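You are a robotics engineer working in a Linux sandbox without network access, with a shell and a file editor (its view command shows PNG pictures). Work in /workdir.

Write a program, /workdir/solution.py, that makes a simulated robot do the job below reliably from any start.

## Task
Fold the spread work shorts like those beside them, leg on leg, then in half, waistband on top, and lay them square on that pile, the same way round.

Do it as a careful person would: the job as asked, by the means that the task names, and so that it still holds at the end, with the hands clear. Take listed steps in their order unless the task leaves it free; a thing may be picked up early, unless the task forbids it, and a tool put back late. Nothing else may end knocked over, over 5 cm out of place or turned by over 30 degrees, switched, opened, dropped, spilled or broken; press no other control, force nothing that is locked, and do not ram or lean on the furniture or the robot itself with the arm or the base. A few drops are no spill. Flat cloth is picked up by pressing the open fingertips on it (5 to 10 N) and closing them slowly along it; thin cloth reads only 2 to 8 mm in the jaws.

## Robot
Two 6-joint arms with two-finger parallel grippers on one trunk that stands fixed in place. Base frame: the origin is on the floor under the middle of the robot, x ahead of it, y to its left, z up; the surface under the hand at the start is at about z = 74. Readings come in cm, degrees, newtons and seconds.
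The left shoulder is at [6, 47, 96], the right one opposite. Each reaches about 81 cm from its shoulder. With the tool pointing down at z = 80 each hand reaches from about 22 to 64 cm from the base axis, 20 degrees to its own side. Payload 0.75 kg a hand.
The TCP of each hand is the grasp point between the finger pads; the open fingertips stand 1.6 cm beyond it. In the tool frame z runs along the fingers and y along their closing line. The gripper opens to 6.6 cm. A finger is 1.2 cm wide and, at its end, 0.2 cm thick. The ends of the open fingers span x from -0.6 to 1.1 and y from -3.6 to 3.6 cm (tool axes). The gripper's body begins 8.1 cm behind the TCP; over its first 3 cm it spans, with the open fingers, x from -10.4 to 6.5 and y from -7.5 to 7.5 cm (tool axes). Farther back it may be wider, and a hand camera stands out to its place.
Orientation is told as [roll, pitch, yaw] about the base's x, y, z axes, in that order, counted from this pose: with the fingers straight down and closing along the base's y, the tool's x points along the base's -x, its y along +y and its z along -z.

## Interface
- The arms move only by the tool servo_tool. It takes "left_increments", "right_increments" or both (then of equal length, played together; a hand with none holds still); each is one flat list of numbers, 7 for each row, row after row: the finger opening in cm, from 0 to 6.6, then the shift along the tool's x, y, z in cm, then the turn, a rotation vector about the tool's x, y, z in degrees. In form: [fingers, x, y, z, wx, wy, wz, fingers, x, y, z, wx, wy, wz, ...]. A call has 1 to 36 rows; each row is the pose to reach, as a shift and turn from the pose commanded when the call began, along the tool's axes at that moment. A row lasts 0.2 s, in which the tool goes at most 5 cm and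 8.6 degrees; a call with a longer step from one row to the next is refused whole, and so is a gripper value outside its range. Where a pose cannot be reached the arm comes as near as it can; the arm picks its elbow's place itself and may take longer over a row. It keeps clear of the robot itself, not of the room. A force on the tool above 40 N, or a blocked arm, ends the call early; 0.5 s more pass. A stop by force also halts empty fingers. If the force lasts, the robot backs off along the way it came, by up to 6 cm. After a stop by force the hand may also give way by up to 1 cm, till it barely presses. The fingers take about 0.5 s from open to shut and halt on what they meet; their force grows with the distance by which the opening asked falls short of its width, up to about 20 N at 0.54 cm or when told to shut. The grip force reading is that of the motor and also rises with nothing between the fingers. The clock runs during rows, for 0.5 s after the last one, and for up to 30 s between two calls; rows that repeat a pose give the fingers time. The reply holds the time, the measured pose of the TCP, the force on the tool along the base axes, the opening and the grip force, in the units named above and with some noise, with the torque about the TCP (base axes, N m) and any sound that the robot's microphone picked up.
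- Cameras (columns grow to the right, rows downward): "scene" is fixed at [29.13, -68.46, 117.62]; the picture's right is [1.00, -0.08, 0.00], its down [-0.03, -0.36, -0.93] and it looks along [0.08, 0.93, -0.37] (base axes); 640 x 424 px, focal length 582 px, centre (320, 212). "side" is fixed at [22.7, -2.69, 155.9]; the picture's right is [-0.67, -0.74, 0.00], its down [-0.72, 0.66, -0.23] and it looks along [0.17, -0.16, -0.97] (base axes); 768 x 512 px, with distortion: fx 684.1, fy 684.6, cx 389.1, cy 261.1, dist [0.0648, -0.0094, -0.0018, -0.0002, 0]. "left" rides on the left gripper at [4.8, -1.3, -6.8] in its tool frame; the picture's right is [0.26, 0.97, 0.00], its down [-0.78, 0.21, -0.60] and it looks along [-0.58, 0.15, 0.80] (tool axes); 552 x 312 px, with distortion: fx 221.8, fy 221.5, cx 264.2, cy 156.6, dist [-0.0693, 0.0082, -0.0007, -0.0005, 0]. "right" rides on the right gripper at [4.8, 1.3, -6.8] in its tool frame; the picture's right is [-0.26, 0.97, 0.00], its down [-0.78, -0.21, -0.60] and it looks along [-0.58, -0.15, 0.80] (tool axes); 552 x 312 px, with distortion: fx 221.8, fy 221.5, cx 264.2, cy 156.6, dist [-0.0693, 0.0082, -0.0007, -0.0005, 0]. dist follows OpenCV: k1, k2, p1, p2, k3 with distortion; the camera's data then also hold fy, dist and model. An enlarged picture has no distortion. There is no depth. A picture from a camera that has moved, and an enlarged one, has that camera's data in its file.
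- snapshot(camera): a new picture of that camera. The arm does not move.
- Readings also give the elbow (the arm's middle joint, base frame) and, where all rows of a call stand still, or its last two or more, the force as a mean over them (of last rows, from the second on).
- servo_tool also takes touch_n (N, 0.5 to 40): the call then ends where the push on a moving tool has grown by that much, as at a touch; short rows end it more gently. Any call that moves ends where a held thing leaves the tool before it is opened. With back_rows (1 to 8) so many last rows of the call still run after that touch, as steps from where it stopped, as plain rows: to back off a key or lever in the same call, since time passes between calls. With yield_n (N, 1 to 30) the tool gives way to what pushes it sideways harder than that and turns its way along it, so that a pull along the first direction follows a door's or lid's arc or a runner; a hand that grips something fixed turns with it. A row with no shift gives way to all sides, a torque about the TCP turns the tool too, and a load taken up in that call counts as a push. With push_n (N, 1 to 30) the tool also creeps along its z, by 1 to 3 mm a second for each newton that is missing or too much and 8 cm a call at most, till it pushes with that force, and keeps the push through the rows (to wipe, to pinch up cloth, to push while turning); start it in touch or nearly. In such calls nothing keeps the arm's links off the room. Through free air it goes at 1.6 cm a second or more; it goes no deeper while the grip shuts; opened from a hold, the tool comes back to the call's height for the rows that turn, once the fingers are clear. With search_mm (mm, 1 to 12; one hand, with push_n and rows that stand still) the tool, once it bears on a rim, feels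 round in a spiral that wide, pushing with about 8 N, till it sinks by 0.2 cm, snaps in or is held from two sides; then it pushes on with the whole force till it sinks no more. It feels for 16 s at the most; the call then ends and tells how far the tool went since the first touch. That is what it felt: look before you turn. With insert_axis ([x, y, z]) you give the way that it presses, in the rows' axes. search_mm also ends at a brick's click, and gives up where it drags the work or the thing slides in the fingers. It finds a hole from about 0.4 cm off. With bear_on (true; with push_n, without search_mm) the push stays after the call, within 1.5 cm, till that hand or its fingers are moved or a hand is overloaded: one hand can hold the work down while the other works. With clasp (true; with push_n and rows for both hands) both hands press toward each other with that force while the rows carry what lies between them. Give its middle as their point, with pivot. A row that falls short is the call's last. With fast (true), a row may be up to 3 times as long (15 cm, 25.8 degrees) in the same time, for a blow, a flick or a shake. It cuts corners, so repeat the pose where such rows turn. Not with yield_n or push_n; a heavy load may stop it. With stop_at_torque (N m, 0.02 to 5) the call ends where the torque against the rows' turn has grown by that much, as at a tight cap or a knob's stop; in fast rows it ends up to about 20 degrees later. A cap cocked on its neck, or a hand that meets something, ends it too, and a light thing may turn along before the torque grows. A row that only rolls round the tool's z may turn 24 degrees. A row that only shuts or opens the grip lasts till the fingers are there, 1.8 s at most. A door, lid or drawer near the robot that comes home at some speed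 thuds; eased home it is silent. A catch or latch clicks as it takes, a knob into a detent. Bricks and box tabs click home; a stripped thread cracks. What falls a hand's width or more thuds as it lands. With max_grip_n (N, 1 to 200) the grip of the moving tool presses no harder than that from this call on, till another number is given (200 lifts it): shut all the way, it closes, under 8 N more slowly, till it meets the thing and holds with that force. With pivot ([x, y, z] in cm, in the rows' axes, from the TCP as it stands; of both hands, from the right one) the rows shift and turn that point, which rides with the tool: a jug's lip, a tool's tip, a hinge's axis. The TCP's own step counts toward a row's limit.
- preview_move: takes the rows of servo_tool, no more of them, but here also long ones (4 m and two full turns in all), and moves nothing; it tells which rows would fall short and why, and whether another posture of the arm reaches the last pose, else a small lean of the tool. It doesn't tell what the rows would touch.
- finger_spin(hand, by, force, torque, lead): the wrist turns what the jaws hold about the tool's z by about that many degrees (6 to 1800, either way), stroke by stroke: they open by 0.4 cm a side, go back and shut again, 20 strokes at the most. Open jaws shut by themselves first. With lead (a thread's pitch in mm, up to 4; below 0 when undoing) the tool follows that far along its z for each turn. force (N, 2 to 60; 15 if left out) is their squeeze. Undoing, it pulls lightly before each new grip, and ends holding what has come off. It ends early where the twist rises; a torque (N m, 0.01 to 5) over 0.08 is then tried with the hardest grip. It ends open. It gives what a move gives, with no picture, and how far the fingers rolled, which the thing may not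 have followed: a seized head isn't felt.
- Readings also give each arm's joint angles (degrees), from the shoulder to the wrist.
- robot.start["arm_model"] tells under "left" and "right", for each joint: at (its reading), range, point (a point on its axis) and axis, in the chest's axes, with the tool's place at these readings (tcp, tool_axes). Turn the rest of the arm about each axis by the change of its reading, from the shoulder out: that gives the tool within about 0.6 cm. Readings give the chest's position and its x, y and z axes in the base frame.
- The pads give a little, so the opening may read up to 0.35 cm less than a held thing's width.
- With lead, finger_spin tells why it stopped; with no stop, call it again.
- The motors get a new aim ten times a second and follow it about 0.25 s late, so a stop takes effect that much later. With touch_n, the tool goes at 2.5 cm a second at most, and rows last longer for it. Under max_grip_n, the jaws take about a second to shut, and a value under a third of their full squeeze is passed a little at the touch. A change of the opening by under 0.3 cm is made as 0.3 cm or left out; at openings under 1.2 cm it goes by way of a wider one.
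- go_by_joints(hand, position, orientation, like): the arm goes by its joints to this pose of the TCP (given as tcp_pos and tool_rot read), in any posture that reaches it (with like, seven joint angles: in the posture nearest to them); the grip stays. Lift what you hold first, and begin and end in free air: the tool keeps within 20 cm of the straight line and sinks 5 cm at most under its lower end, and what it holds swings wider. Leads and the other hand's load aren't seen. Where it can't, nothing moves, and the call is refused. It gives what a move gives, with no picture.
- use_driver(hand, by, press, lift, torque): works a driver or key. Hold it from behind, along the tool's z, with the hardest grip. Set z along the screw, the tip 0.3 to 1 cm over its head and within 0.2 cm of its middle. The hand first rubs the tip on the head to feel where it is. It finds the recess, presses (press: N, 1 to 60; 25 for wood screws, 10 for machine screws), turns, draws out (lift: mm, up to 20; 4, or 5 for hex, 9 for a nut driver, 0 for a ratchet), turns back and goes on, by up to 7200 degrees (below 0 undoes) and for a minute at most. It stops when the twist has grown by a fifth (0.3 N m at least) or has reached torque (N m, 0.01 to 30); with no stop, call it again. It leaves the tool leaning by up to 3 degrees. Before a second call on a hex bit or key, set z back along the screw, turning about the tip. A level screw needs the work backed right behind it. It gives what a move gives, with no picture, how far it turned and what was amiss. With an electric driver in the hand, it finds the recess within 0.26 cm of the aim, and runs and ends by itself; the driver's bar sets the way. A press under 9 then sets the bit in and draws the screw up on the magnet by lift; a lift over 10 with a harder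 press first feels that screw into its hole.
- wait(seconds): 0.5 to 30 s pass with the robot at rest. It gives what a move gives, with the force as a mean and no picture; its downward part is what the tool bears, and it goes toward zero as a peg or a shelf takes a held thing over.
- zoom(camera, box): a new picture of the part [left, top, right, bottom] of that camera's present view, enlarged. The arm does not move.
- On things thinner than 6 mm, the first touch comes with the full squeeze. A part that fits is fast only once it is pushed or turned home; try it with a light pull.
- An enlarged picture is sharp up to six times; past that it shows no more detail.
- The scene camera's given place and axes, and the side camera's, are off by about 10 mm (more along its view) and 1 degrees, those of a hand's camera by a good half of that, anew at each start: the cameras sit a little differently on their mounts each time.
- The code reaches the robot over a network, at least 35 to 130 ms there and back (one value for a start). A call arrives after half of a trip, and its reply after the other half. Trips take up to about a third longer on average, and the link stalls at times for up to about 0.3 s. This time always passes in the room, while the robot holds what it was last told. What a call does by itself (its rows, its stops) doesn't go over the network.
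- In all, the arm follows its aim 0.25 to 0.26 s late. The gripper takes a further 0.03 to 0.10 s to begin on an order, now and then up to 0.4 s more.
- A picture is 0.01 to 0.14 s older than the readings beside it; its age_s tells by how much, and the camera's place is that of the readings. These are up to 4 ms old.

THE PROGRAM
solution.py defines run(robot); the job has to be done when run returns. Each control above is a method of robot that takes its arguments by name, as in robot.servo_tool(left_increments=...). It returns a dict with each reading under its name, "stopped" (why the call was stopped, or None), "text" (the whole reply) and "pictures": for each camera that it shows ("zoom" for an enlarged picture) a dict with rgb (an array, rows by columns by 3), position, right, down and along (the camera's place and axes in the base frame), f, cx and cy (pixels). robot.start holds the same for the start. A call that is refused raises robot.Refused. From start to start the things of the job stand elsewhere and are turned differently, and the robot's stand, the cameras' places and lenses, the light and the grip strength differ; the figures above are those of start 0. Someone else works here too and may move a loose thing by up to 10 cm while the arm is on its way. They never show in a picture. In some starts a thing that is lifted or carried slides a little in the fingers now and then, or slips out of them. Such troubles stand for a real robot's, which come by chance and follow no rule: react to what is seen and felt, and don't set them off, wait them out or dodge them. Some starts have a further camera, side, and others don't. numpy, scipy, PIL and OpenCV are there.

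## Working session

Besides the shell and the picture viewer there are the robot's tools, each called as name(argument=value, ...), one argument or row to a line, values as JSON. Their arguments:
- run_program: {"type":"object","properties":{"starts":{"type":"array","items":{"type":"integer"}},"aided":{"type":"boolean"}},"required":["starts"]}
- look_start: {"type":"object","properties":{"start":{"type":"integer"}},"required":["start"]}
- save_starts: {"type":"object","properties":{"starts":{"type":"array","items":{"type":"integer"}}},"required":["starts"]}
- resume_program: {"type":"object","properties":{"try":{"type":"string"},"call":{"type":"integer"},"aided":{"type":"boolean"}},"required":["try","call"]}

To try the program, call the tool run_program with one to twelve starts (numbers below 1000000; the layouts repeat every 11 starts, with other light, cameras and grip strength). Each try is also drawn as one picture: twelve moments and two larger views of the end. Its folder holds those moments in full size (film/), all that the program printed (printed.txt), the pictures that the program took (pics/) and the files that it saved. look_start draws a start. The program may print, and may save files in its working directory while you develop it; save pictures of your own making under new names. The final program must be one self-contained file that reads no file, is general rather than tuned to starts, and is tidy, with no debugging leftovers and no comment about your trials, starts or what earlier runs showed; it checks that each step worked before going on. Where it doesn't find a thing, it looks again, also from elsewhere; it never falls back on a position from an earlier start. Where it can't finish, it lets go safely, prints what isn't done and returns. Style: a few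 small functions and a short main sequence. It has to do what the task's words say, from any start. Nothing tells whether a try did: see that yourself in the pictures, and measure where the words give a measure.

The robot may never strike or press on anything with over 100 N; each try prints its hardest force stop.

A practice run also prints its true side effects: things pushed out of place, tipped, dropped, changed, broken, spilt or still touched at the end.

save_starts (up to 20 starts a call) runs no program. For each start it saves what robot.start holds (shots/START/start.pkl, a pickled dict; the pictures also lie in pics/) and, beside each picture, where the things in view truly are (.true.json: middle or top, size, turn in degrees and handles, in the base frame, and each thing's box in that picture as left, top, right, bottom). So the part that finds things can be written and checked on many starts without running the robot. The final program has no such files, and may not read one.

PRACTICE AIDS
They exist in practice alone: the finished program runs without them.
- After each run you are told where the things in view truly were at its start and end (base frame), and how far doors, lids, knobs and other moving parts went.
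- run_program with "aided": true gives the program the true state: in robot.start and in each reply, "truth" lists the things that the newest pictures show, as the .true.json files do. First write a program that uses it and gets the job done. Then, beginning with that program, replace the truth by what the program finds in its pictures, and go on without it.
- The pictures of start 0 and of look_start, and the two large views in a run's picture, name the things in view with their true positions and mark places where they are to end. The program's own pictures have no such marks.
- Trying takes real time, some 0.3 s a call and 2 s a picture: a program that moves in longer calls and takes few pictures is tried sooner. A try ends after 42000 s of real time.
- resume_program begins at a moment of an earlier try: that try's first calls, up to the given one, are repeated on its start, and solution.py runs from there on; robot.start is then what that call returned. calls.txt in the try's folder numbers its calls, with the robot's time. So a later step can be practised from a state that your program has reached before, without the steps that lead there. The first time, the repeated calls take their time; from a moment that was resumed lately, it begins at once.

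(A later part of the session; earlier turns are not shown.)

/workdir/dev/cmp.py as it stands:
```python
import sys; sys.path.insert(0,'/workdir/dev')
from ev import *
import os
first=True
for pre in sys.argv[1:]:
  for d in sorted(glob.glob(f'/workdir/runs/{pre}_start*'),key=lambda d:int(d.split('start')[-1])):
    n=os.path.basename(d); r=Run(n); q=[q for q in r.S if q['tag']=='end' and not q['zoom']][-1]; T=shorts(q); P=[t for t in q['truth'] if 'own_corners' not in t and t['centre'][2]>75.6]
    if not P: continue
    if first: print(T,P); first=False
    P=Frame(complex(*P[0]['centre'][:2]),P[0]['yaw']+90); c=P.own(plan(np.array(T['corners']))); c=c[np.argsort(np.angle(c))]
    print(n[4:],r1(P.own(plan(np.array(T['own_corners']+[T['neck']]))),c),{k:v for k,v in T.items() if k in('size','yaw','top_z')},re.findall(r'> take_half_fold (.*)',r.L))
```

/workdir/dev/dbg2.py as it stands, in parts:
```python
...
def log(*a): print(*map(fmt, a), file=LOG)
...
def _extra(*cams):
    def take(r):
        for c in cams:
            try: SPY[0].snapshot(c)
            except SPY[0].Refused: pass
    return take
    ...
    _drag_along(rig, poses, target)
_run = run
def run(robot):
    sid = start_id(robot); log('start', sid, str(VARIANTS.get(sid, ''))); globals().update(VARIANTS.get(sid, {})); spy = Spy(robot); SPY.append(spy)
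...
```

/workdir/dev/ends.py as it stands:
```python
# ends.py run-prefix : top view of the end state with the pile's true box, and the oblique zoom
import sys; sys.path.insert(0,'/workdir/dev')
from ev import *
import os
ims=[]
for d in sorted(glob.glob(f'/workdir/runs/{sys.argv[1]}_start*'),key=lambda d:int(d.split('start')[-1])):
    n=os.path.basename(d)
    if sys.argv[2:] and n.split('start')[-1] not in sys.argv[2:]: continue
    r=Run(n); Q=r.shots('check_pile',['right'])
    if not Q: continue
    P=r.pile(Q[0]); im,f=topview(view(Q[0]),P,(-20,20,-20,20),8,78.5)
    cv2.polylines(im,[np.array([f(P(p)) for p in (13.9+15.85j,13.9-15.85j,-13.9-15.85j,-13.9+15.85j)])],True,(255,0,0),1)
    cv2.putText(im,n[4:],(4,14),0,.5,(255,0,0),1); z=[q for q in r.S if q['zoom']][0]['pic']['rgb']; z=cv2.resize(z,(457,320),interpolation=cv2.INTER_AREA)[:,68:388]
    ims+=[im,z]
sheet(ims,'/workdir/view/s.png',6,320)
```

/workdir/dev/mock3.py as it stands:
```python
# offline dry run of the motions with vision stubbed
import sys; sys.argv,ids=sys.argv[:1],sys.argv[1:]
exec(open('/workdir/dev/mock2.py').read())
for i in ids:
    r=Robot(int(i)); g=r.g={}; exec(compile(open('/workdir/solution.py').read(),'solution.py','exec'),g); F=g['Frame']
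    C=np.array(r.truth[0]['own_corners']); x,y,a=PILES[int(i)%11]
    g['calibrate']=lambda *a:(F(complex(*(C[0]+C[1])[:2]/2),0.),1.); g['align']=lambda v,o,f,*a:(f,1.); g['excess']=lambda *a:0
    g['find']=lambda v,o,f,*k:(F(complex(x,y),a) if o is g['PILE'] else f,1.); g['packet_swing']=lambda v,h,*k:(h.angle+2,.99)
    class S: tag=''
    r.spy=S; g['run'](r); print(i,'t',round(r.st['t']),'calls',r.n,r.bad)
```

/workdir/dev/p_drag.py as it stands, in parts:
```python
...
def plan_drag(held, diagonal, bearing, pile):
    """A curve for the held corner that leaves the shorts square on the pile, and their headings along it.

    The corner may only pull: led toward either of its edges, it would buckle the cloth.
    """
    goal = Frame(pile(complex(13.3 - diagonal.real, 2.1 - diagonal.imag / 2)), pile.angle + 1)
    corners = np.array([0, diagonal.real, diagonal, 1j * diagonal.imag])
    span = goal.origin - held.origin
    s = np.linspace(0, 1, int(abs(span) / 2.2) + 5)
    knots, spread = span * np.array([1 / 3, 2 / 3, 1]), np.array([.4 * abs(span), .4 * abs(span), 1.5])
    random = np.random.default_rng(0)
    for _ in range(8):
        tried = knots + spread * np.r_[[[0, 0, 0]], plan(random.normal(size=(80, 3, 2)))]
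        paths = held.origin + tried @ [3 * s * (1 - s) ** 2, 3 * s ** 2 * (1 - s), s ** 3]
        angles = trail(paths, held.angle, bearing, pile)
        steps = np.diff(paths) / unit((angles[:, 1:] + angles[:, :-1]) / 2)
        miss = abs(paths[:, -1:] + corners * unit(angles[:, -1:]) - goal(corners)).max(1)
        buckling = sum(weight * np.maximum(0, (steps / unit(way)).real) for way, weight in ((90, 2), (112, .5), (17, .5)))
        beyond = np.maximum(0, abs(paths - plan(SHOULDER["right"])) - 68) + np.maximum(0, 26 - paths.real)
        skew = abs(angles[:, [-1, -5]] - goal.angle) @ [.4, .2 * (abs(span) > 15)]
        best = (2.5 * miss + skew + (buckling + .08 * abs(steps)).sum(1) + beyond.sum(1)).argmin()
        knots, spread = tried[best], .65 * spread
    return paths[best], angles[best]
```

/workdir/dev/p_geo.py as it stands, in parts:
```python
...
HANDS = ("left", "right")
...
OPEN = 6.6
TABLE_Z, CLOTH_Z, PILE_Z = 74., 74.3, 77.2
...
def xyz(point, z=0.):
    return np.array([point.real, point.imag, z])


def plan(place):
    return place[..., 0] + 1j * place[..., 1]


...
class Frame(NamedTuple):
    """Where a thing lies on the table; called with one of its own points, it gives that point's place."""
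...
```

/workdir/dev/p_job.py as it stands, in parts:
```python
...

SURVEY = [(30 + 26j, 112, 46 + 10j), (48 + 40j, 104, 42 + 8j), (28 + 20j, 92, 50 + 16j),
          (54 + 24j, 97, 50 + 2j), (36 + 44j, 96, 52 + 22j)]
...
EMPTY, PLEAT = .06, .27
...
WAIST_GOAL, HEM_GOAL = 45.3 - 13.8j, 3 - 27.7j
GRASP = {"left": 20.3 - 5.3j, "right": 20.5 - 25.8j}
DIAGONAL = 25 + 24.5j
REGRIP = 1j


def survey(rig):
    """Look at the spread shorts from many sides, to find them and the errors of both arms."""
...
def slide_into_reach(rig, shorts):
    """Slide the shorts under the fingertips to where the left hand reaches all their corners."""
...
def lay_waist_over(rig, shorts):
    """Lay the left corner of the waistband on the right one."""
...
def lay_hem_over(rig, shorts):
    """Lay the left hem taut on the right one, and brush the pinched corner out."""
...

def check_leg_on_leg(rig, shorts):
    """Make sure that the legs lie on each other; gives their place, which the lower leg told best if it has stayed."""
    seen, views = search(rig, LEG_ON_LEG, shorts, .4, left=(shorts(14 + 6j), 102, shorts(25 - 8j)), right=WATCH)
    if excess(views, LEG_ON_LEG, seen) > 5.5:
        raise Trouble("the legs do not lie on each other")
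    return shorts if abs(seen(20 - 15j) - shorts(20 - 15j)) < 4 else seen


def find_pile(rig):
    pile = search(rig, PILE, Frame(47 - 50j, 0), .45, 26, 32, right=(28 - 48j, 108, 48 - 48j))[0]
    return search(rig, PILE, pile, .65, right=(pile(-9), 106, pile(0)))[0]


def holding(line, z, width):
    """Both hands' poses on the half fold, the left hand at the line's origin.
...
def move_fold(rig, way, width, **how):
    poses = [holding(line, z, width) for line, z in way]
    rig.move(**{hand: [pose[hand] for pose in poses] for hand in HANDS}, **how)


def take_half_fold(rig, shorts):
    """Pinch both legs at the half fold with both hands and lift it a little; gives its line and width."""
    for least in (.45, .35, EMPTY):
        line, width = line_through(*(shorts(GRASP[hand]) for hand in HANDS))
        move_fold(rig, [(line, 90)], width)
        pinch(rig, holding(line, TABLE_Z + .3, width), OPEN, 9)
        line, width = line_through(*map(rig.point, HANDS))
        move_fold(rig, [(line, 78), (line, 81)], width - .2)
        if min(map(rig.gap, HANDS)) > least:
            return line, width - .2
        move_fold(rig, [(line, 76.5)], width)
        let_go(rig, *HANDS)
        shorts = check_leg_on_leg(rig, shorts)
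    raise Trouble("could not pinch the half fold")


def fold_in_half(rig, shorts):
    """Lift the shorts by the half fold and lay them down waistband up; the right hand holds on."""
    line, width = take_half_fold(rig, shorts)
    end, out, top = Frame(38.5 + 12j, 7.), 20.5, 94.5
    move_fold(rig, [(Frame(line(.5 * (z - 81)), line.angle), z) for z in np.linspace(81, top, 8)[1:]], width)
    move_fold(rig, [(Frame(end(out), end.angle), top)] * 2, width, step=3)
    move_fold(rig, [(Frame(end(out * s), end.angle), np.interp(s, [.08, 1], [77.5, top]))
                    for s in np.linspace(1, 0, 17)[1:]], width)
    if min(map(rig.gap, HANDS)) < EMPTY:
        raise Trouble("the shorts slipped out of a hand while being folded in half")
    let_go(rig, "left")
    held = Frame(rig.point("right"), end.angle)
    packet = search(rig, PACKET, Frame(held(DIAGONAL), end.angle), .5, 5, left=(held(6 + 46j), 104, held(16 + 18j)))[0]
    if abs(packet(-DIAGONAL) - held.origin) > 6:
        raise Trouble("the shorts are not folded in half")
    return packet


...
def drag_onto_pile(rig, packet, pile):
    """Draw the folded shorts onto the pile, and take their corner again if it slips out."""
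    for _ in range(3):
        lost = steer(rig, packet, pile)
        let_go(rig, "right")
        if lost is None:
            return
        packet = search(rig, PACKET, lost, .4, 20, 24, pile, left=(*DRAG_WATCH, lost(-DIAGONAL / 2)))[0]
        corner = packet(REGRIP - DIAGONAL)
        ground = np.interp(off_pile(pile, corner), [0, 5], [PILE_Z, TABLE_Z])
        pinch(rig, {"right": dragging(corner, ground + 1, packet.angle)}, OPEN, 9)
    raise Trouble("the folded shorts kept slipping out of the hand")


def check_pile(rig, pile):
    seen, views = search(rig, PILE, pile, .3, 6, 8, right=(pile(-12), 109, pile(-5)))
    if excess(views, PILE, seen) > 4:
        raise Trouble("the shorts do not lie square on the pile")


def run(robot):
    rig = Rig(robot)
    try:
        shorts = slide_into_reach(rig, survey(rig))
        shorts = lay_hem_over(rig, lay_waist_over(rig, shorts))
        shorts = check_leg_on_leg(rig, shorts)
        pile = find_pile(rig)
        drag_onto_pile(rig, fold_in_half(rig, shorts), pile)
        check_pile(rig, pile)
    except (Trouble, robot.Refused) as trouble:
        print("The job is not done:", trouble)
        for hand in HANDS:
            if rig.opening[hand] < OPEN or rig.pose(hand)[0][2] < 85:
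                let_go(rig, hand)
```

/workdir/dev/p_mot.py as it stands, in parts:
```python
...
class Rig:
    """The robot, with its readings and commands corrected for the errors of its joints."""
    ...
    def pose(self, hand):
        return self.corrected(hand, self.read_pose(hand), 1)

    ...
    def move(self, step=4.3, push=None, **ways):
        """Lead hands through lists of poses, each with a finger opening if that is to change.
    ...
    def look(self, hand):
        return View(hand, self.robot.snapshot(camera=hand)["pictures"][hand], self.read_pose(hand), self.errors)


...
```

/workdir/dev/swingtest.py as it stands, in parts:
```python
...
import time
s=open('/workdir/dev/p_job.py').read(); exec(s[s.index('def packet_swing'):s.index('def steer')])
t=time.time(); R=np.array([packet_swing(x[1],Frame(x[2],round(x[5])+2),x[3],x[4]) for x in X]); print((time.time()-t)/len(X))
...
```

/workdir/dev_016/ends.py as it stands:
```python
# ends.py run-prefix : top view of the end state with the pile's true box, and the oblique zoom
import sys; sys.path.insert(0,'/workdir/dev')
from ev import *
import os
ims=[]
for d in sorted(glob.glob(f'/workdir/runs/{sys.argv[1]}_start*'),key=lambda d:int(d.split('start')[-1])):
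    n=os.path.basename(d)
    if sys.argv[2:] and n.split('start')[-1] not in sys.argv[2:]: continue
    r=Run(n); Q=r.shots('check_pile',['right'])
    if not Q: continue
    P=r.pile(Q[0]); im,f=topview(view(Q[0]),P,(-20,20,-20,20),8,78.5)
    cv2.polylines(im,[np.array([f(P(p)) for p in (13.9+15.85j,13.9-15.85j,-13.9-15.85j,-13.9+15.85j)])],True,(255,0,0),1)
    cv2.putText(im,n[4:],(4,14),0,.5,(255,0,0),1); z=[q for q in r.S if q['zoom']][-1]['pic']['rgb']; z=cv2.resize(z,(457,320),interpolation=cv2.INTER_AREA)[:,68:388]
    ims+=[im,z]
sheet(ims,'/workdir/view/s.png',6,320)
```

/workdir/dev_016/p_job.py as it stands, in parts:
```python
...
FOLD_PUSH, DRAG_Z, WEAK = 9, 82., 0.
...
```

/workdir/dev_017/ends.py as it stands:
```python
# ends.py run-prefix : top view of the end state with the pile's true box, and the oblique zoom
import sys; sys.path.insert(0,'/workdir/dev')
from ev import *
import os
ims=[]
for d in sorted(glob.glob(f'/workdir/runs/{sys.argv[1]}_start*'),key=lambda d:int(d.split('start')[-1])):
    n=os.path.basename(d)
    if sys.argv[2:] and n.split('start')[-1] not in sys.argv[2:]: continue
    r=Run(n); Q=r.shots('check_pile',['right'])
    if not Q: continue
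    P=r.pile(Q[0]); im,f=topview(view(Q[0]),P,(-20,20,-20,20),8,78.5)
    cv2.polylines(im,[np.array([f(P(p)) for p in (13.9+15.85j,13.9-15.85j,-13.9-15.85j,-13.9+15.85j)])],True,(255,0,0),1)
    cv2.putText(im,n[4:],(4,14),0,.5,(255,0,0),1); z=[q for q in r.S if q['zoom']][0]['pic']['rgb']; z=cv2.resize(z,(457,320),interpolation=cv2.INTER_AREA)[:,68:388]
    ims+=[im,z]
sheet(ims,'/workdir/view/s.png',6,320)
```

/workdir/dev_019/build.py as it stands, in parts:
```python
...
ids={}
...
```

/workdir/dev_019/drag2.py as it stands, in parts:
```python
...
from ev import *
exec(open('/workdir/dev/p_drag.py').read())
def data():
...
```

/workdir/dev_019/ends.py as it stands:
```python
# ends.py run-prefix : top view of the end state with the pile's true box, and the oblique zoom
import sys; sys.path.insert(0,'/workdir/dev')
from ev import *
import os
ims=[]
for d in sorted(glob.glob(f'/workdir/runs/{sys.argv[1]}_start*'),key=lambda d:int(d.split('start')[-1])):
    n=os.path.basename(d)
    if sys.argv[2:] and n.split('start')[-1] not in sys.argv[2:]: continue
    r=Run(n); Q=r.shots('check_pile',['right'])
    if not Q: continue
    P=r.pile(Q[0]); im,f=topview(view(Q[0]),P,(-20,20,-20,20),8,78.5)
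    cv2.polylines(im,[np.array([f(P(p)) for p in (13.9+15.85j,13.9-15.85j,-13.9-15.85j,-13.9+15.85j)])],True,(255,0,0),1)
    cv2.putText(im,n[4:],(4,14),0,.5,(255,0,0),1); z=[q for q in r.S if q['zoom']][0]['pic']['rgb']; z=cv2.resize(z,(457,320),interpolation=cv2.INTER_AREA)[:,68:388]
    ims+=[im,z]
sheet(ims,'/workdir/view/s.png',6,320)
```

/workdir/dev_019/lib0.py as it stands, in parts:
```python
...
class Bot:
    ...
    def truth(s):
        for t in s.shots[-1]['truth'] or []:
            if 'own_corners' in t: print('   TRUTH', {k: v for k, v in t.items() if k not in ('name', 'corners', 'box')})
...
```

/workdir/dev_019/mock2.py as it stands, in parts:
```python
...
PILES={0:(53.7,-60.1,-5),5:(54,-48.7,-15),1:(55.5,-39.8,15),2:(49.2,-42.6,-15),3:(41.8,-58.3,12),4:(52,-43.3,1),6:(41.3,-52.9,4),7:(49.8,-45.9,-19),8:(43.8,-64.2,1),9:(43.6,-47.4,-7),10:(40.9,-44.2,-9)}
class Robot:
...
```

```bash
cd /workdir/dev && python3 - <<'E'
s=open('p_job.py').read()
s=s.replace('{"left": 20.3 - 5.3j, "right": 20.5 - 25.8j}','{"left": 20.5 - 5.3j, "right": 20.05 - 25.8j}')
s=s.replace("REGRIP = 1j\n","").replace("packet(REGRIP - DIAGONAL)","packet(1j - DIAGONAL)")
s=s.replace('''ground + 1, packet.angle)}, OPEN, 9)
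''','''ground + 1, packet.angle)}, OPEN, 9)
        # The pinch gathers the cloth toward the hand.
        packet = Frame(packet(-1 - 1j), packet.angle)
''')
s=s.replace('''def check_leg_on_leg(rig, shorts):
    """Make sure that the legs lie on each other; gives their place, which the lower leg told best if it has stayed."""''','''def check_leg_on_leg(rig, shorts, leeway=4):
    """Make sure that the legs lie on each other; gives their place, the known one unless it is off by the leeway."""''').replace("shorts(20 - 15j)) < 4 else seen","shorts(20 - 15j)) < leeway else seen")
s=s.replace('''        move_fold(rig, [(line, 78), (line, 81)], width - .2)
        if min(map(rig.gap, HANDS)) > least:
            return line, width - .2
        move_fold(rig, [(line, 76.5)], width)
        let_go(rig, *HANDS)
        shorts = check_leg_on_leg(rig, shorts)
''','''        if held_by_both(rig) > least:
            move_fold(rig, [(line, 78), (line, 81)], width - .2)
        thickness = held_by_both(rig)
        if thickness > least:
            return line, width - .2
        move_fold(rig, [(line, 76)], width)
        let_go(rig, *HANDS)
        # Where a hand had one leg only, the ridge that it left is taken again; where it had none, the shorts have moved.
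        if thickness < EMPTY:
            shorts = check_leg_on_leg(rig, shorts, 0)
''')
s=s.replace("    if min(map(rig.gap, HANDS)) < EMPTY:","    if held_by_both(rig) < EMPTY:")
s=s.replace('''def take_half_fold(''','''def held_by_both(rig):
    return min(map(rig.gap, HANDS))


def take_half_fold(''')
open('p_job.py','w').write(s)
s=open('p_drag.py').read().replace("pile.angle + 1)","pile.angle + .5)"); open('p_drag.py','w').write(s)
s=open('dbg2.py').read()
s=s.replace("_run = run\n",'''WEAK = 0; SPREAD_OPEN = 0; BOTH = []; _pinch = pinch; _let_go = let_go
def pinch(rig, spots, opening, push, drift=0j):
    if len(spots) == 2:
        BOTH.append(1)
        if WEAK and len(BOTH) == 1: push = WEAK
    _pinch(rig, spots, opening, push, drift)
def let_go(rig, *hands):
    if len(hands) == 2:
        if SPREAD_OPEN:
            P = {h: rig.pose(h) for h in hands}
            rig.move(push=5, **{h: [(xyz(plan(P[h][0]), 75), P[h][1], OPEN * s) for s in np.r_[np.zeros(5), np.linspace(0, 1, 7), 1]] for h in hands})
        _let_go(rig, *hands); rig.look('left'); rig.look('right'); _extra('side')(0)
    else: _let_go(rig, *hands)
_run = run
''')
open('dbg2.py','w').write(s)
E
cat > var.py <<'E'
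VARIANTS = {224: dict(WEAK=1.5), 225: dict(WEAK=1.5), 226: dict(WEAK=2.5), 227: dict(WEAK=2.5), 228: dict(WEAK=3.5), 229: dict(WEAK=3.5),
            230: dict(WEAK=1.5, SPREAD_OPEN=1), 231: dict(WEAK=2.5, SPREAD_OPEN=1), 232: dict(WEAK=2.5, SPREAD_OPEN=1)}
E
```

```text
(no output)
```

save_starts(
  starts=[224,225,226,227,228,229,230,231,232,233,234,235],
)

```text
shots/224: start.pkl, pics/000_scene.true.json, pics/000_right.true.json, pics/000_left.true.json, pics/000_side.true.json
shots/225: start.pkl, pics/000_scene.true.json, pics/000_right.true.json, pics/000_left.true.json, pics/000_side.true.json
shots/226: start.pkl, pics/000_scene.true.json, pics/000_right.true.json, pics/000_left.true.json, pics/000_side.true.json
shots/227: start.pkl, pics/000_scene.true.json, pics/000_right.true.json, pics/000_left.true.json, pics/000_side.true.json
shots/228: start.pkl, pics/000_scene.true.json, pics/000_right.true.json, pics/000_left.true.json, pics/000_side.true.json
shots/229: start.pkl, pics/000_scene.true.json, pics/000_right.true.json, pics/000_left.true.json, pics/000_side.true.json
shots/230: start.pkl, pics/000_scene.true.json, pics/000_right.true.json, pics/000_left.true.json, pics/000_side.true.json
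shots/231: start.pkl, pics/000_scene.true.json, pics/000_right.true.json, pics/000_left.true.json, pics/000_side.true.json
shots/232: start.pkl, pics/000_scene.true.json, pics/000_right.true.json, pics/000_left.true.json, pics/000_side.true.json
shots/233: start.pkl, pics/000_scene.true.json, pics/000_right.true.json, pics/000_left.true.json, pics/000_side.true.json
shots/234: start.pkl, pics/000_scene.true.json, pics/000_right.true.json, pics/000_left.true.json, pics/000_side.true.json
shots/235: start.pkl, pics/000_scene.true.json, pics/000_right.true.json, pics/000_left.true.json, pics/000_side.true.json
```

```bash
cd /workdir/dev && sh mk.sh && python3 mock3.py 224 226 230 233 && cat > mock4.py <<'E'
# failure paths: random jaw readings and lost outlines; and blank pictures with the real vision
import sys; sys.argv,ids=sys.argv[:1],sys.argv[1:]
exec(open('/workdir/dev/mock2.py').read())
import collections, traceback
src=''.join(open('/workdir/dev/'+f).read()+'\n' for f in 'p_geo.py p_vis.py p_mot.py p_drag.py p_job.py'.split())
if ids and ids[0]=='dev': src=open('/workdir/solution.py').read()
tally=collections.Counter()
for k in range(int(ids[1]) if ids else 60):
    i=224+k%11; rng=np.random.default_rng(k); r=Robot(i); g=r.g={}; exec(compile(src,'solution.py','exec'),g); F=g['Frame']
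    C=np.array(r.truth[0]['own_corners']); x,y,a=PILES[i%11]; said=[]; g['print']=lambda *a,**k:said.append(' '.join(map(str,a)))
    g['calibrate']=lambda *a:(F(complex(*(C[0]+C[1])[:2]/2),0.),1.); g['align']=lambda v,o,f,*a:(f,1.); g['excess']=lambda *a:0
    g['find']=lambda v,o,f,*k:(F(complex(x,y),a) if o is g['PILE'] else f,float(rng.random()>.2)); g['packet_swing']=lambda v,h,*k:(h.angle+2,.99)
    g['cloth_edges']=lambda *a:(np.zeros(0,complex),np.zeros(0,complex))
    class S: tag=''
    r.spy=S; inner=r.servo_tool; held={}
    def servo(**kw):
        st=inner(**kw)
        for h in('left','right'):
            if h+'_increments' in kw:
                if kw[h+'_increments'][-7]>0: held.pop(h,None)
                else:
                    held.setdefault(h,rng.choice([0,.2,.3,.7],p=[.1,.1,.1,.7]))
                    if rng.random()<.05: held[h]=0
                    st[h+'_finger_gap']=held[h]
        return st
    r.servo_tool=servo
    try: g['run'](r); tally[said[-1] if said else 'done']+=1
    except Exception: traceback.print_exc(); tally['CRASH']+=1
    if r.bad: print(k,r.bad[:2])
print(*tally.items(),sep='\n')
for name,fill in (('black',0),('white',255),('blue',(60,80,140)),('noise',None)):
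    r=Robot(224); g=r.g={}; exec(compile(src,'solution.py','exec'),g); r.spy=S
    for p in r.start['pictures'].values(): p['rgb']=np.uint8(np.random.default_rng(0).integers(0,255,p['rgb'].shape) if fill is None else np.broadcast_to(fill,p['rgb'].shape))
    print(name,end=' ')
    try: g['run'](r)
    except Exception: traceback.print_exc()
E
time python3 mock4.py 2>&1 | tail -60
```

```text
224 t 93 calls 43 []
226 t 94 calls 43 []
230 t 94 calls 43 []
233 t 95 calls 43 []
34 [(30, '', 'right', [0.3, 125.7, 42.7], [52.0, -46.0, 110.0])]
40 [(48, '', 'right', [0.6, 123.5, 65.2], [49.0, -59.0, 113.0])]
41 [(28, '', 'right', [0.3, 126.9, 64.1], [51.0, -42.0, 110.0])]
52 [(67, '', 'right', [0.5, 129.1, 106.7], [44.0, -36.0, 113.0])]
('done', 37)
('The job is not done: the shorts slipped out of a hand while being folded in half', 14)
('The job is not done: could not keep hold of the waistband', 2)
('The job is not done: could not pinch the half fold', 7)
black The job is not done: could not find the spread shorts
white The job is not done: could not find the spread shorts
blue The job is not done: could not find the spread shorts
noise The job is not done: could not find the spread shorts
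real	1m0.727s
user	0m59.439s
sys	0m0.450s
```

run_program(
  starts=[224,225,226,227,228,229,230,231,232,233,234,235],
  aided=true,
)

```text
start 224: the program ran to its end; ended at 130 s after 90 calls; force stops 0; side effects: none; picture: runs/023_start224/film.png
truly, at the start (base frame, cm): blue work shorts middle [51.3, 12.0, 74.3], its own corners (two of the hem, then the upper outer ends) [[27.5, 43.7, 74.7], [27.5, -19.7, 74.6], [75.4, -7.9, 74.7], [75.4, 31.4, 75.1]], the middle of its top edge [75.5, 12.0, 74.2], 100% lying open
truly, at the end (base frame, cm): blue work shorts middle [50.0, -42.3, 78.1], its own corners (two of the hem, then the upper outer ends) [[56.6, -57.9, 77.3], [58.4, -58.5, 78.4], [66.0, -47.0, 77.3], [63.8, -48.1, 80.1]], the middle of its top edge [65.0, -29.6, 79.4], 31% lying open; folded blue shorts middle [52.0, -43.3, 76.4], turned -89.0 degrees; folded blue shorts middle [50.0, -43.6, 74.8], turned -92.0 degrees

start 225: the program ran to its end; ended at 128 s after 88 calls; force stops 0; side effects: none; picture: runs/023_start225/film.png
truly, at the start (base frame, cm): blue work shorts middle [46.3, 7.0, 74.3], its own corners (two of the hem, then the upper outer ends) [[22.5, 38.7, 74.7], [22.5, -24.7, 74.6], [70.5, -12.8, 74.7], [70.4, 26.5, 75.1]], the middle of its top edge [70.5, 7.0, 74.2], 100% lying open
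truly, at the end (base frame, cm): blue work shorts middle [52.3, -46.8, 78.1], its own corners (two of the hem, then the upper outer ends) [[52.8, -62.6, 77.4], [54.6, -65.2, 77.3], [66.4, -56.3, 77.4], [64.0, -56.4, 79.7]], the middle of its top edge [70.9, -39.0, 79.4], 32% lying open; folded blue shorts middle [54.0, -48.7, 76.4], turned -105.0 degrees; folded blue shorts middle [53.0, -47.3, 74.8], turned -108.0 degrees

start 226: the program ran to its end; ended at 122 s after 88 calls; force stops 0; side effects: none; picture: runs/023_start226/film.png
truly, at the start (base frame, cm): blue work shorts middle [43.1, 7.4, 74.3], its own corners (two of the hem, then the upper outer ends) [[19.8, 39.4, 74.7], [18.9, -24.0, 74.6], [67.0, -12.8, 74.7], [67.5, 26.5, 75.1]], the middle of its top edge [67.3, 7.0, 74.2], 100% lying open
truly, at the end (base frame, cm): blue work shorts middle [38.9, -52.5, 78.2], its own corners (two of the hem, then the upper outer ends) [[44.9, -63.4, 77.3], [47.9, -67.6, 77.2], [56.0, -55.5, 77.4], [52.3, -58.2, 79.6]], the middle of its top edge [53.6, -40.2, 79.6], 31% lying open; folded blue shorts middle [41.3, -52.9, 76.4], turned -86.0 degrees; folded blue shorts middle [39.4, -52.9, 74.8], turned -88.0 degrees

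start 227: the program ran to its end; ended at 140 s after 88 calls; force stops 0; side effects: none; picture: runs/023_start227/film.png
truly, at the start (base frame, cm): blue work shorts middle [46.3, 7.0, 74.3], its own corners (two of the hem, then the upper outer ends) [[22.5, 38.7, 74.7], [22.5, -24.7, 74.6], [70.4, -12.9, 74.7], [70.4, 26.4, 75.1]], the middle of its top edge [70.5, 7.0, 74.2], 100% lying open; folded blue shorts middle [49.7, -45.9, 76.4], turned -109.0 degrees; folded blue shorts middle [49.0, -44.3, 74.8], turned -112.0 degrees
truly, at the end (base frame, cm): blue work shorts middle [48.4, -44.0, 78.2], its own corners (two of the hem, then the upper outer ends) [[49.8, -59.6, 77.3], [51.0, -61.5, 77.0], [62.0, -54.2, 77.3], [58.7, -54.3, 80.0]], the middle of its top edge [66.7, -38.3, 79.8], 31% lying open; folded blue shorts middle [49.7, -45.9, 76.4], turned -109.0 degrees; folded blue shorts middle [49.0, -44.3, 74.8], turned -112.0 degrees

start 228: the program ran to its end; ended at 117 s after 78 calls; force stops 0; side effects: none; picture: runs/023_start228/film.png
truly, at the start (base frame, cm): blue work shorts middle [46.3, -8.0, 74.3], its own corners (two of the hem, then the upper outer ends) [[22.5, 23.7, 74.7], [22.5, -39.7, 74.6], [70.5, -27.8, 74.7], [70.4, 11.5, 75.1]], the middle of its top edge [70.5, -8.0, 74.2], 100% lying open; folded blue shorts middle [43.8, -64.1, 76.4], turned -89.0 degrees; folded blue shorts middle [41.8, -64.4, 74.8], turned -92.0 degrees
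truly, at the end (base frame, cm): blue work shorts middle [41.8, -63.8, 78.1], its own corners (two of the hem, then the upper outer ends) [[47.0, -78.8, 77.4], [50.0, -80.0, 77.3], [57.8, -68.1, 77.3], [55.5, -67.8, 80.0]], the middle of its top edge [57.0, -50.6, 79.3], 32% lying open; folded blue shorts middle [43.8, -64.1, 76.4], turned -89.0 degrees; folded blue shorts middle [41.8, -64.4, 74.8], turned -92.0 degrees

start 229: the program ran to its end; ended at 108 s after 80 calls; force stops 0; side effects: none; picture: runs/023_start229/film.png
truly, at the start (base frame, cm): blue work shorts middle [46.3, 7.0, 74.3], its own corners (two of the hem, then the upper outer ends) [[22.5, 38.7, 74.7], [22.5, -24.7, 74.6], [70.4, -12.9, 74.7], [70.4, 26.4, 75.1]], the middle of its top edge [70.5, 7.0, 74.2], 100% lying open; folded blue shorts middle [43.6, -47.5, 76.4], turned -97.0 degrees
truly, at the end (base frame, cm): blue work shorts middle [41.2, -45.9, 78.2], its own corners (two of the hem, then the upper outer ends) [[45.6, -61.8, 77.4], [48.0, -62.0, 77.8], [57.1, -52.3, 77.4], [53.4, -54.0, 79.7]], the middle of its top edge [57.7, -36.1, 79.9], 31% lying open; folded blue shorts middle [43.6, -47.5, 76.4], turned -97.0 degrees; folded blue shorts middle [41.8, -46.6, 74.8], turned -100.0 degrees

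start 230: the program ran to its end; ended at 144 s after 90 calls; force stops 0; side effects: none; picture: runs/023_start230/film.png
truly, at the start (base frame, cm): blue work shorts middle [46.3, 7.0, 74.3], its own corners (two of the hem, then the upper outer ends) [[22.5, 38.7, 74.7], [22.5, -24.7, 74.6], [70.4, -12.9, 74.7], [70.4, 26.4, 75.1]], the middle of its top edge [70.5, 7.0, 74.2], 100% lying open; folded blue shorts middle [40.9, -44.2, 76.4], turned -99.0 degrees; folded blue shorts middle [39.3, -43.2, 74.8], turned -101.0 degrees
truly, at the end (base frame, cm): blue work shorts middle [38.2, -41.8, 78.1], its own corners (two of the hem, then the upper outer ends) [[40.1, -58.1, 77.3], [41.7, -60.2, 77.6], [52.9, -50.2, 77.4], [50.5, -49.5, 80.4]], the middle of its top edge [55.5, -32.1, 79.2], 31% lying open; folded blue shorts middle [40.9, -44.2, 76.4], turned -99.0 degrees; folded blue shorts middle [39.3, -43.2, 74.8], turned -101.0 degrees

start 231: the program ran to its end; ended at 134 s after 90 calls; force stops 0; side effects: none; picture: runs/023_start231/film.png
truly, at the start (base frame, cm): blue work shorts middle [46.3, -8.0, 74.3], its own corners (two of the hem, then the upper outer ends) [[22.5, 23.7, 74.7], [22.5, -39.7, 74.6], [70.4, -27.9, 74.7], [70.4, 11.4, 75.1]], the middle of its top edge [70.5, -8.0, 74.2], 100% lying open
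truly, at the end (base frame, cm): blue work shorts middle [50.7, -58.8, 78.2], its own corners (two of the hem, then the upper outer ends) [[55.5, -73.9, 77.3], [58.4, -74.4, 77.8], [67.3, -63.3, 77.4], [63.7, -65.5, 80.2]], the middle of its top edge [66.6, -48.3, 79.7], 31% lying open; folded blue shorts middle [53.7, -60.1, 76.4], turned -95.0 degrees; folded blue shorts middle [51.7, -59.5, 74.8], turned -97.0 degrees

start 232: the program ran to its end; ended at 126 s after 90 calls; force stops 0; side effects: none; picture: runs/023_start232/film.png
truly, at the start (base frame, cm): blue work shorts middle [51.3, 12.0, 74.3], its own corners (two of the hem, then the upper outer ends) [[27.5, 43.7, 74.7], [27.5, -19.7, 74.6], [75.5, -7.8, 74.7], [75.4, 31.5, 75.1]], the middle of its top edge [75.5, 12.0, 74.2], 100% lying open; folded blue shorts middle [55.5, -39.8, 76.4], turned -75.0 degrees
truly, at the end (base frame, cm): blue work shorts middle [53.6, -39.6, 78.2], its own corners (two of the hem, then the upper outer ends) [[63.5, -52.6, 77.7], [65.6, -53.7, 76.8], [70.5, -39.2, 77.4], [67.6, -42.0, 80.2]], the middle of its top edge [65.0, -24.1, 79.4], 31% lying open; folded blue shorts middle [55.5, -39.8, 76.4], turned -75.0 degrees; folded blue shorts middle [53.6, -39.5, 74.8], turned -77.0 degrees

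start 233: the program ran to its end; ended at 111 s after 79 calls; force stops 0; side effects: none; picture: runs/023_start233/film.png
truly, at the start (base frame, cm): blue work shorts middle [46.3, 12.0, 74.3], its own corners (two of the hem, then the upper outer ends) [[22.5, 43.7, 74.7], [22.5, -19.7, 74.6], [70.4, -7.9, 74.7], [70.4, 31.4, 75.1]], the middle of its top edge [70.5, 12.0, 74.2], 100% lying open
truly, at the end (base frame, cm): blue work shorts middle [47.3, -41.2, 78.1], its own corners (two of the hem, then the upper outer ends) [[48.2, -58.6, 76.8], [49.3, -59.9, 77.9], [61.0, -50.3, 77.4], [58.9, -48.9, 80.3]], the middle of its top edge [65.3, -32.7, 78.9], 31% lying open; folded blue shorts middle [49.2, -42.6, 76.4], turned -105.0 degrees; folded blue shorts middle [48.1, -41.2, 74.8], turned -107.0 degrees

start 234: the program ran to its end; ended at 114 s after 78 calls; force stops 0; side effects: none; picture: runs/023_start234/film.png
truly, at the start (base frame, cm): blue work shorts middle [42.6, 2.1, 74.3], its own corners (two of the hem, then the upper outer ends) [[19.0, 33.9, 74.6], [18.6, -29.5, 74.6], [66.6, -17.9, 74.7], [66.8, 21.4, 75.1]], the middle of its top edge [66.8, 1.9, 74.2], 100% lying open
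truly, at the end (base frame, cm): blue work shorts middle [39.4, -57.7, 78.2], its own corners (two of the hem, then the upper outer ends) [[49.4, -70.3, 77.6], [51.6, -70.8, 77.5], [56.0, -57.0, 77.5], [54.4, -61.0, 79.2]], the middle of its top edge [51.0, -42.4, 79.2], 31% lying open; folded blue shorts middle [41.8, -58.3, 76.4], turned -78.0 degrees; folded blue shorts middle [40.1, -58.1, 74.8], turned -80.0 degrees

start 235: the program ran to its end; ended at 123 s after 86 calls; force stops 0; side effects: none; picture: runs/023_start235/film.png
truly, at the start (base frame, cm): blue work shorts middle [51.3, 12.0, 74.3], its own corners (two of the hem, then the upper outer ends) [[27.5, 43.7, 74.7], [27.5, -19.7, 74.6], [75.4, -7.9, 74.7], [75.4, 31.4, 75.1]], the middle of its top edge [75.5, 12.0, 74.2], 100% lying open
truly, at the end (base frame, cm): blue work shorts middle [49.9, -42.0, 78.2], its own corners (two of the hem, then the upper outer ends) [[55.8, -56.2, 77.3], [58.1, -58.7, 77.0], [66.2, -46.7, 77.4], [62.9, -47.0, 79.8]], the middle of its top edge [65.3, -29.9, 79.5], 31% lying open; folded blue shorts middle [52.0, -43.3, 76.4], turned -89.0 degrees; folded blue shorts middle [50.0, -43.6, 74.8], turned -92.0 degrees
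```

```bash
cd /workdir; python3 dev/cmp.py 023 | tail -12 | cut -c1-260; grep -h PRINT runs/023_start*/log.txt; python3 - <<'E'
import glob,re,os
for d in sorted(glob.glob('runs/023_start*')):
    L=open(d+'/log.txt').read().split('\n')
    idx=[i for i,l in enumerate(L) if 'push' in l and ' L [' in l and ' R [' in l]
    out=[]
    for l in L[idx[0]:idx[-1]+5]:
        if ' L [' in l and ' R [' in l:
            g=re.findall(r'gap=(\S+)',l)
            if float(g[0])<6: out.append(g[0]+'/'+g[1]+('p' if 'push' in l else ''))
    print(os.path.basename(d).ljust(13),*out, '| corners',[re.findall(r'gap=(\S+)',L[i+1]) for i,l in enumerate(L) if 'push' in l and 'n=14 L' in l and ' R [' not in l], re.findall(r'> excess the pile (\S+)','\n'.join(L)))
E
python3 dev/ends.py 023
```

```text
start224 [ 4.3-14.7j  6.1-15.3j 13.9 -3.9j 11.7 -5.j  13.2+13.5j] [-14. -13.2j   6.1-15.3j  13.3+14.3j -13.6+13.8j] {'top_z': 80.6} ['(F((45.6+21.9j),-3.4) 18.7)']
start225 [ 2.4-13.7j  4.9-15.8j 13.9 -4.1j 11.7 -4.8j 13.8+13.7j] [-14.3-13.6j   4.9-15.8j  14. +14.3j -12.8+15.2j] {'top_z': 80.6} ['(F((44.7+22.1j),-3.4) 18.7)']
start226 [ 2.9-10.7j  5.6-15.1j 14.5 -3.6j 10.6 -6.1j 13.2+11.8j] [-12.8-15.j    5.6-15.1j  13.4+13.6j -13.7+13.1j] {'top_z': 81.6} ['(F((44.8+21j),-2.7) 19.1)']
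start227 [ 4.6-12.9j  6.3-14.3j 14.3 -3.8j 11.2 -5.j  13.6+12.7j] [-13.9-12.4j   6.3-14.3j  13.7+13.8j -13. +14.5j] {'top_z': 81.3} ['(F((45.7+22.3j),-2.2) 19.4)']
start228 [ 2.9-14.8j  5.9-16.j  13.9 -4.2j 11.6 -3.9j 13.4+13.3j] [-13.5-15.3j   5.9-16.j   13.4+14.j  -13.3+13.1j] {'top_z': 81.1} ['(F((44.9+23j),0.6) 20.4)']
start229 [ 3.7-13.9j  6.1-13.9j 14.  -3.1j 10.5 -5.3j 12.6+13.j ] [-14.6-13.1j   6.1-13.9j  12.7+14.2j -14.8+14.2j] {'top_z': 80.5} ['(F((44.1+22.3j),-2.1) 19.9)']
start230 [ 1.4-13.9j  3.3-15.7j 12.8 -4.j  10.3 -3.7j 12.5+14.2j] [-15.7-12.7j   3.3-15.7j  12.7+14.7j -13. +16.3j] {'top_z': 80.8} ['(F((44.5+22.2j),-2.0) 19.5)']
start231 [ 3. -13.6j  5.9-13.8j 13.8 -2.j  10.4 -4.5j 11.8+12.9j] [-13.4-14.8j   5.9-13.8j  12. +14.7j -15.4+12.5j] {'top_z': 81.1} ['(F((45.2+22.5j),-0.8) 19.3)']
start232 [ 4.4-14.4j  6.2-16.j  14.6 -3.3j 11.1 -5.3j 13.2+12.7j] [-12.4-14.8j   6.2-16.j   13.3+14.2j -12.8+13.5j] {'top_z': 81.6} ['(F((46.5+22.5j),-4.0) 19.4)']
start233 [ 3.2-15.7j  4.6-16.7j 13.4 -4.4j 11.  -3.6j 13. +13.7j] [-13.5-14.2j   4.6-16.7j  13. +14.2j -13. +14.6j] {'top_z': 80.6} ['(F((44.6+21.9j),-2.0) 19.4)']
start234 [ 4.9-13.3j  7. -14.3j 14.2 -1.7j 11.8 -5.3j 12.3+13.6j] [-12.9-14.1j   7. -14.3j  12.1+15.4j -14.7+12.8j] {'top_z': 81.1} ['(F((44.4+22j),-2.1) 19.5)']
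start235 [ 3.6-13.j   5.8-15.5j 14.1 -3.6j 10.8 -3.9j 13.5+13.2j] [-13.4-13.6j   5.8-15.5j  13.6+14.j  -13. +14.5j] {'top_z': 81.3} ['(F((45.9+22j),-0.7) 19.1)']
023_start224  0.22/0.68p 0.22/0.68 0.76/0.7p 0.72/0.68 0.72/0.68 0.72/0.68 | corners [['0.46'], ['0.4']] ['1.7']
023_start225  0.37/0.96p 0.37/0.93 0.81/0.81p 0.78/0.81 0.78/0.78 0.78/0.78 | corners [['6.6'], ['0.43'], ['0.34']] ['2.8']
023_start226  0.22/0.76p 0.22/0.72 0.83/0.79p 0.72/0.76 0.72/0.76 0.72/0.76 | corners [['6.59'], ['0.47'], ['0.32']] ['2.9']
023_start227  0.32/0.73p 0.24/0.73 0.77/0.8p 0.73/0.77 0.73/0.77 0.73/0.77 | corners [['6.61'], ['0.66'], ['0.35']] ['2.8']
023_start228  0.7/0.76p 0.7/0.74 0.7/0.72 0.7/0.7 | corners [['0.5'], ['0.34']] ['2.2']
023_start229  0.82/0.86p 0.78/0.86 0.78/0.82 0.78/0.78 | corners [['6.59'], ['0.59'], ['0.31']] ['1.9']
023_start230  0.22/0.46p 0.22/0.39 0.87/0.63p 0.83/0.63 0.83/0.61 0.83/0.54 | corners [['6.6'], ['0.59'], ['0.42']] ['2.7']
023_start231  0.7/0.32p 0.7/0.32 0.78/0.72p 0.72/0.7 0.72/0.7 0.7/0.7 | corners [['0.43'], ['0.32']] ['2.9']
023_start232  0.96/0.32p 0.82/0.32 0.88/0.82p 0.84/0.8 0.82/0.8 0.8/0.76 | corners [['0.42'], ['0.32']] ['2.5']
023_start233  1.03/0.76p 0.87/0.74 0.87/0.72 0.86/0.7 | corners [['0.68'], ['0.42']] ['2.0']
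023_start234  0.73/0.78p 0.7/0.78 0.7/0.76 0.7/0.73 | corners [['0.43'], ['0.43']] ['2.4']
023_start235  0.84/0.86p 0.79/0.85 0.79/0.83 0.79/0.82 | corners [['0.61'], ['0.24'], ['0.34']] ['3.0']
```

View /workdir/view/s.png

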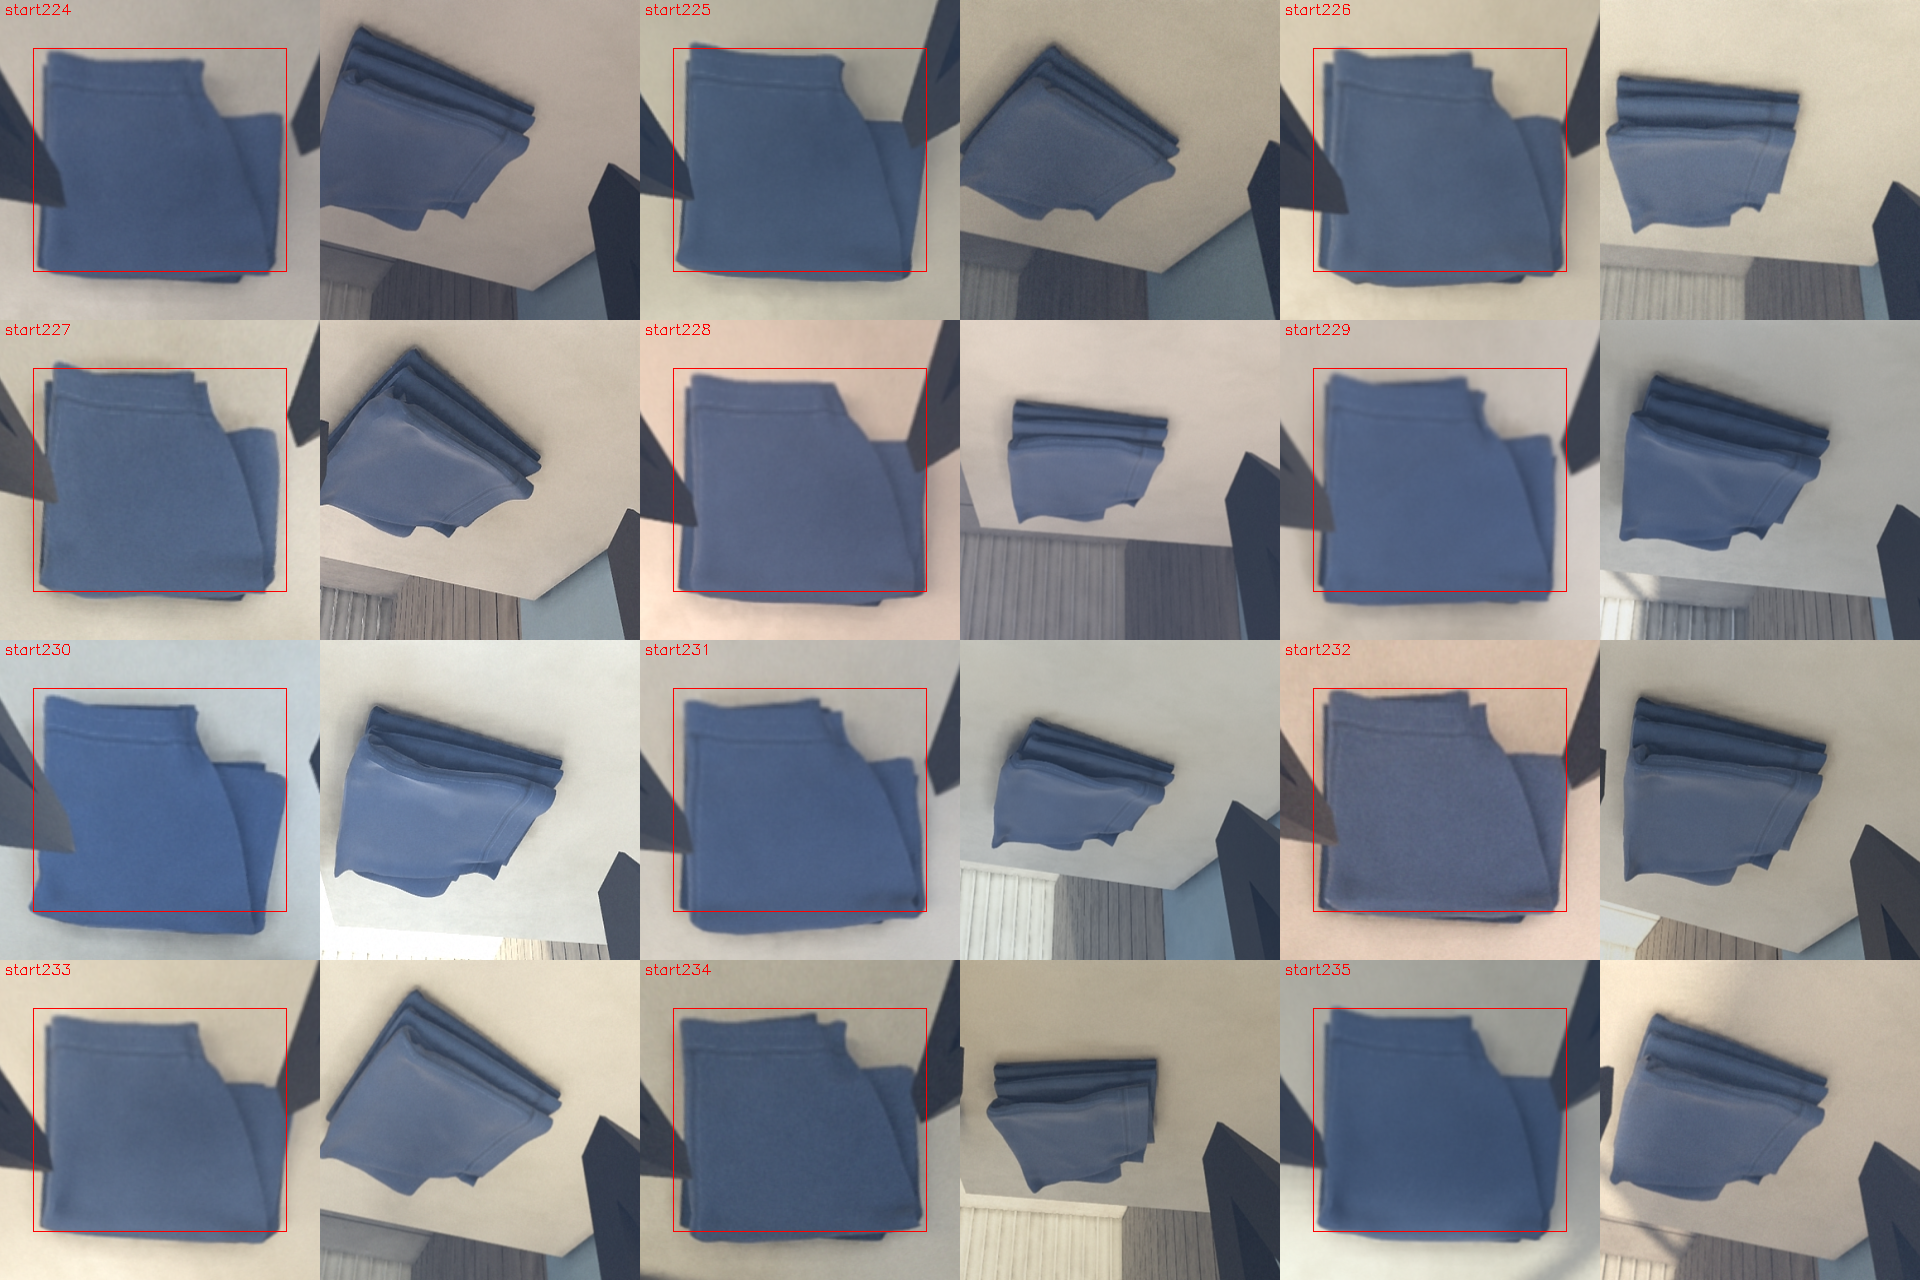

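```bash
cd /workdir/dev && python3 - <<'E'
s=open('p_job.py').read()
s=s.replace("pinch(rig, holding(line, TABLE_Z + .3, width), OPEN, 9)","pinch(rig, holding(line, TABLE_Z + .3, width), OPEN, 10)")
a=s.index('def run(robot)')
s=s[:a]+'''def run(robot):
    rig = Rig(robot)
    undone = ["fold the shorts leg on leg", "fold them in half", "lay them square on the pile"]
    try:
        shorts = slide_into_reach(rig, survey(rig))
        shorts = lay_hem_over(rig, lay_waist_over(rig, shorts))
        shorts = check_leg_on_leg(rig, shorts)
        undone.pop(0)
        pile = find_pile(rig)
        packet = fold_in_half(rig, shorts, )
        undone.pop(0)
        drag_onto_pile(rig, packet, pile)
        check_pile(rig, pile)
    except (Trouble, robot.Refused) as trouble:
        print(f"Not done: {', '.join(undone)} ({trouble})")
        for hand in HANDS:
            if rig.opening[hand] < OPEN or rig.pose(hand)[0][2] < 85:
                let_go(rig, hand)
'''.replace('shorts, )','shorts)')
s=s.replace('DIAGONAL = 25 + 24.5j\n','# The folded shorts from the corner that the right hand holds to the opposite one.\nDIAGONAL = 25 + 24.5j\n')
s=s.replace('SURVEY = [','# Lookouts for the hands\' cameras: point, height and, where it is fixed, the point looked at.\nSURVEY = [')
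s=s.replace("        # Where a hand had one leg only, the ridge that it left is taken again; where it had none, the shorts have moved.\n","        # A hand with one leg only leaves a ridge, which is taken again; an empty one calls for a new look.\n")
s=s.replace('''    """Make sure that the legs lie on each other; gives their place, the known one unless it is off by the leeway."""''','''    """Make sure that the legs lie on each other; gives their known place, or the seen one beyond the leeway."""''')
open('p_job.py','w').write(s)
s=open('p_drag.py').read().replace("2.1 - diagonal.imag / 2","2.4 - diagonal.imag / 2"); open('p_drag.py','w').write(s)
E
cat > final.sh <<'E'
cd /workdir/dev && python3 - <<'P'
parts=[open(f).read().strip('\n') for f in 'p_geo.py p_vis.py p_mot.py p_drag.py p_job.py'.split()]
open('/workdir/solution.py','w').write('\n\n\n'.join(parts)+'\n')
P
E
sh final.sh; cd ..; python3 -m pyflakes solution.py 2>&1 | head; awk 'length>120{print FILENAME": "FNR": "length}' solution.py; wc -l solution.py; grep -n -i "truth\|debug\|start [0-9]\|trial\|open(" solution.py; python3 dev/mock4.py dev 40 2>&1 | tail -14
```

```text
python3.13: No module named pyflakes
solution.py: 399: 121
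solution.py: 538: 122
838 solution.py
762:    def score(trial):
763:        angle, stretch = trial
34 [(30, '', 'right', [0.3, 125.7, 42.7], [52.0, -46.0, 110.0])]
('done', 24)
('Not done: fold them in half, lay them square on the pile (the shorts slipped out of a hand while being folded in half)', 9)
('Not done: fold the shorts leg on leg, fold them in half, lay them square on the pile (could not keep hold of the waistband)', 2)
('Not done: fold them in half, lay them square on the pile (could not pinch the half fold)', 5)
black Not done: fold the shorts leg on leg, fold them in half, lay them square on the pile (could not find the spread shorts)
white Not done: fold the shorts leg on leg, fold them in half, lay them square on the pile (could not find the spread shorts)
blue Not done: fold the shorts leg on leg, fold them in half, lay them square on the pile (could not find the spread shorts)
noise Not done: fold the shorts leg on leg, fold them in half, lay them square on the pile (could not find the spread shorts)
```

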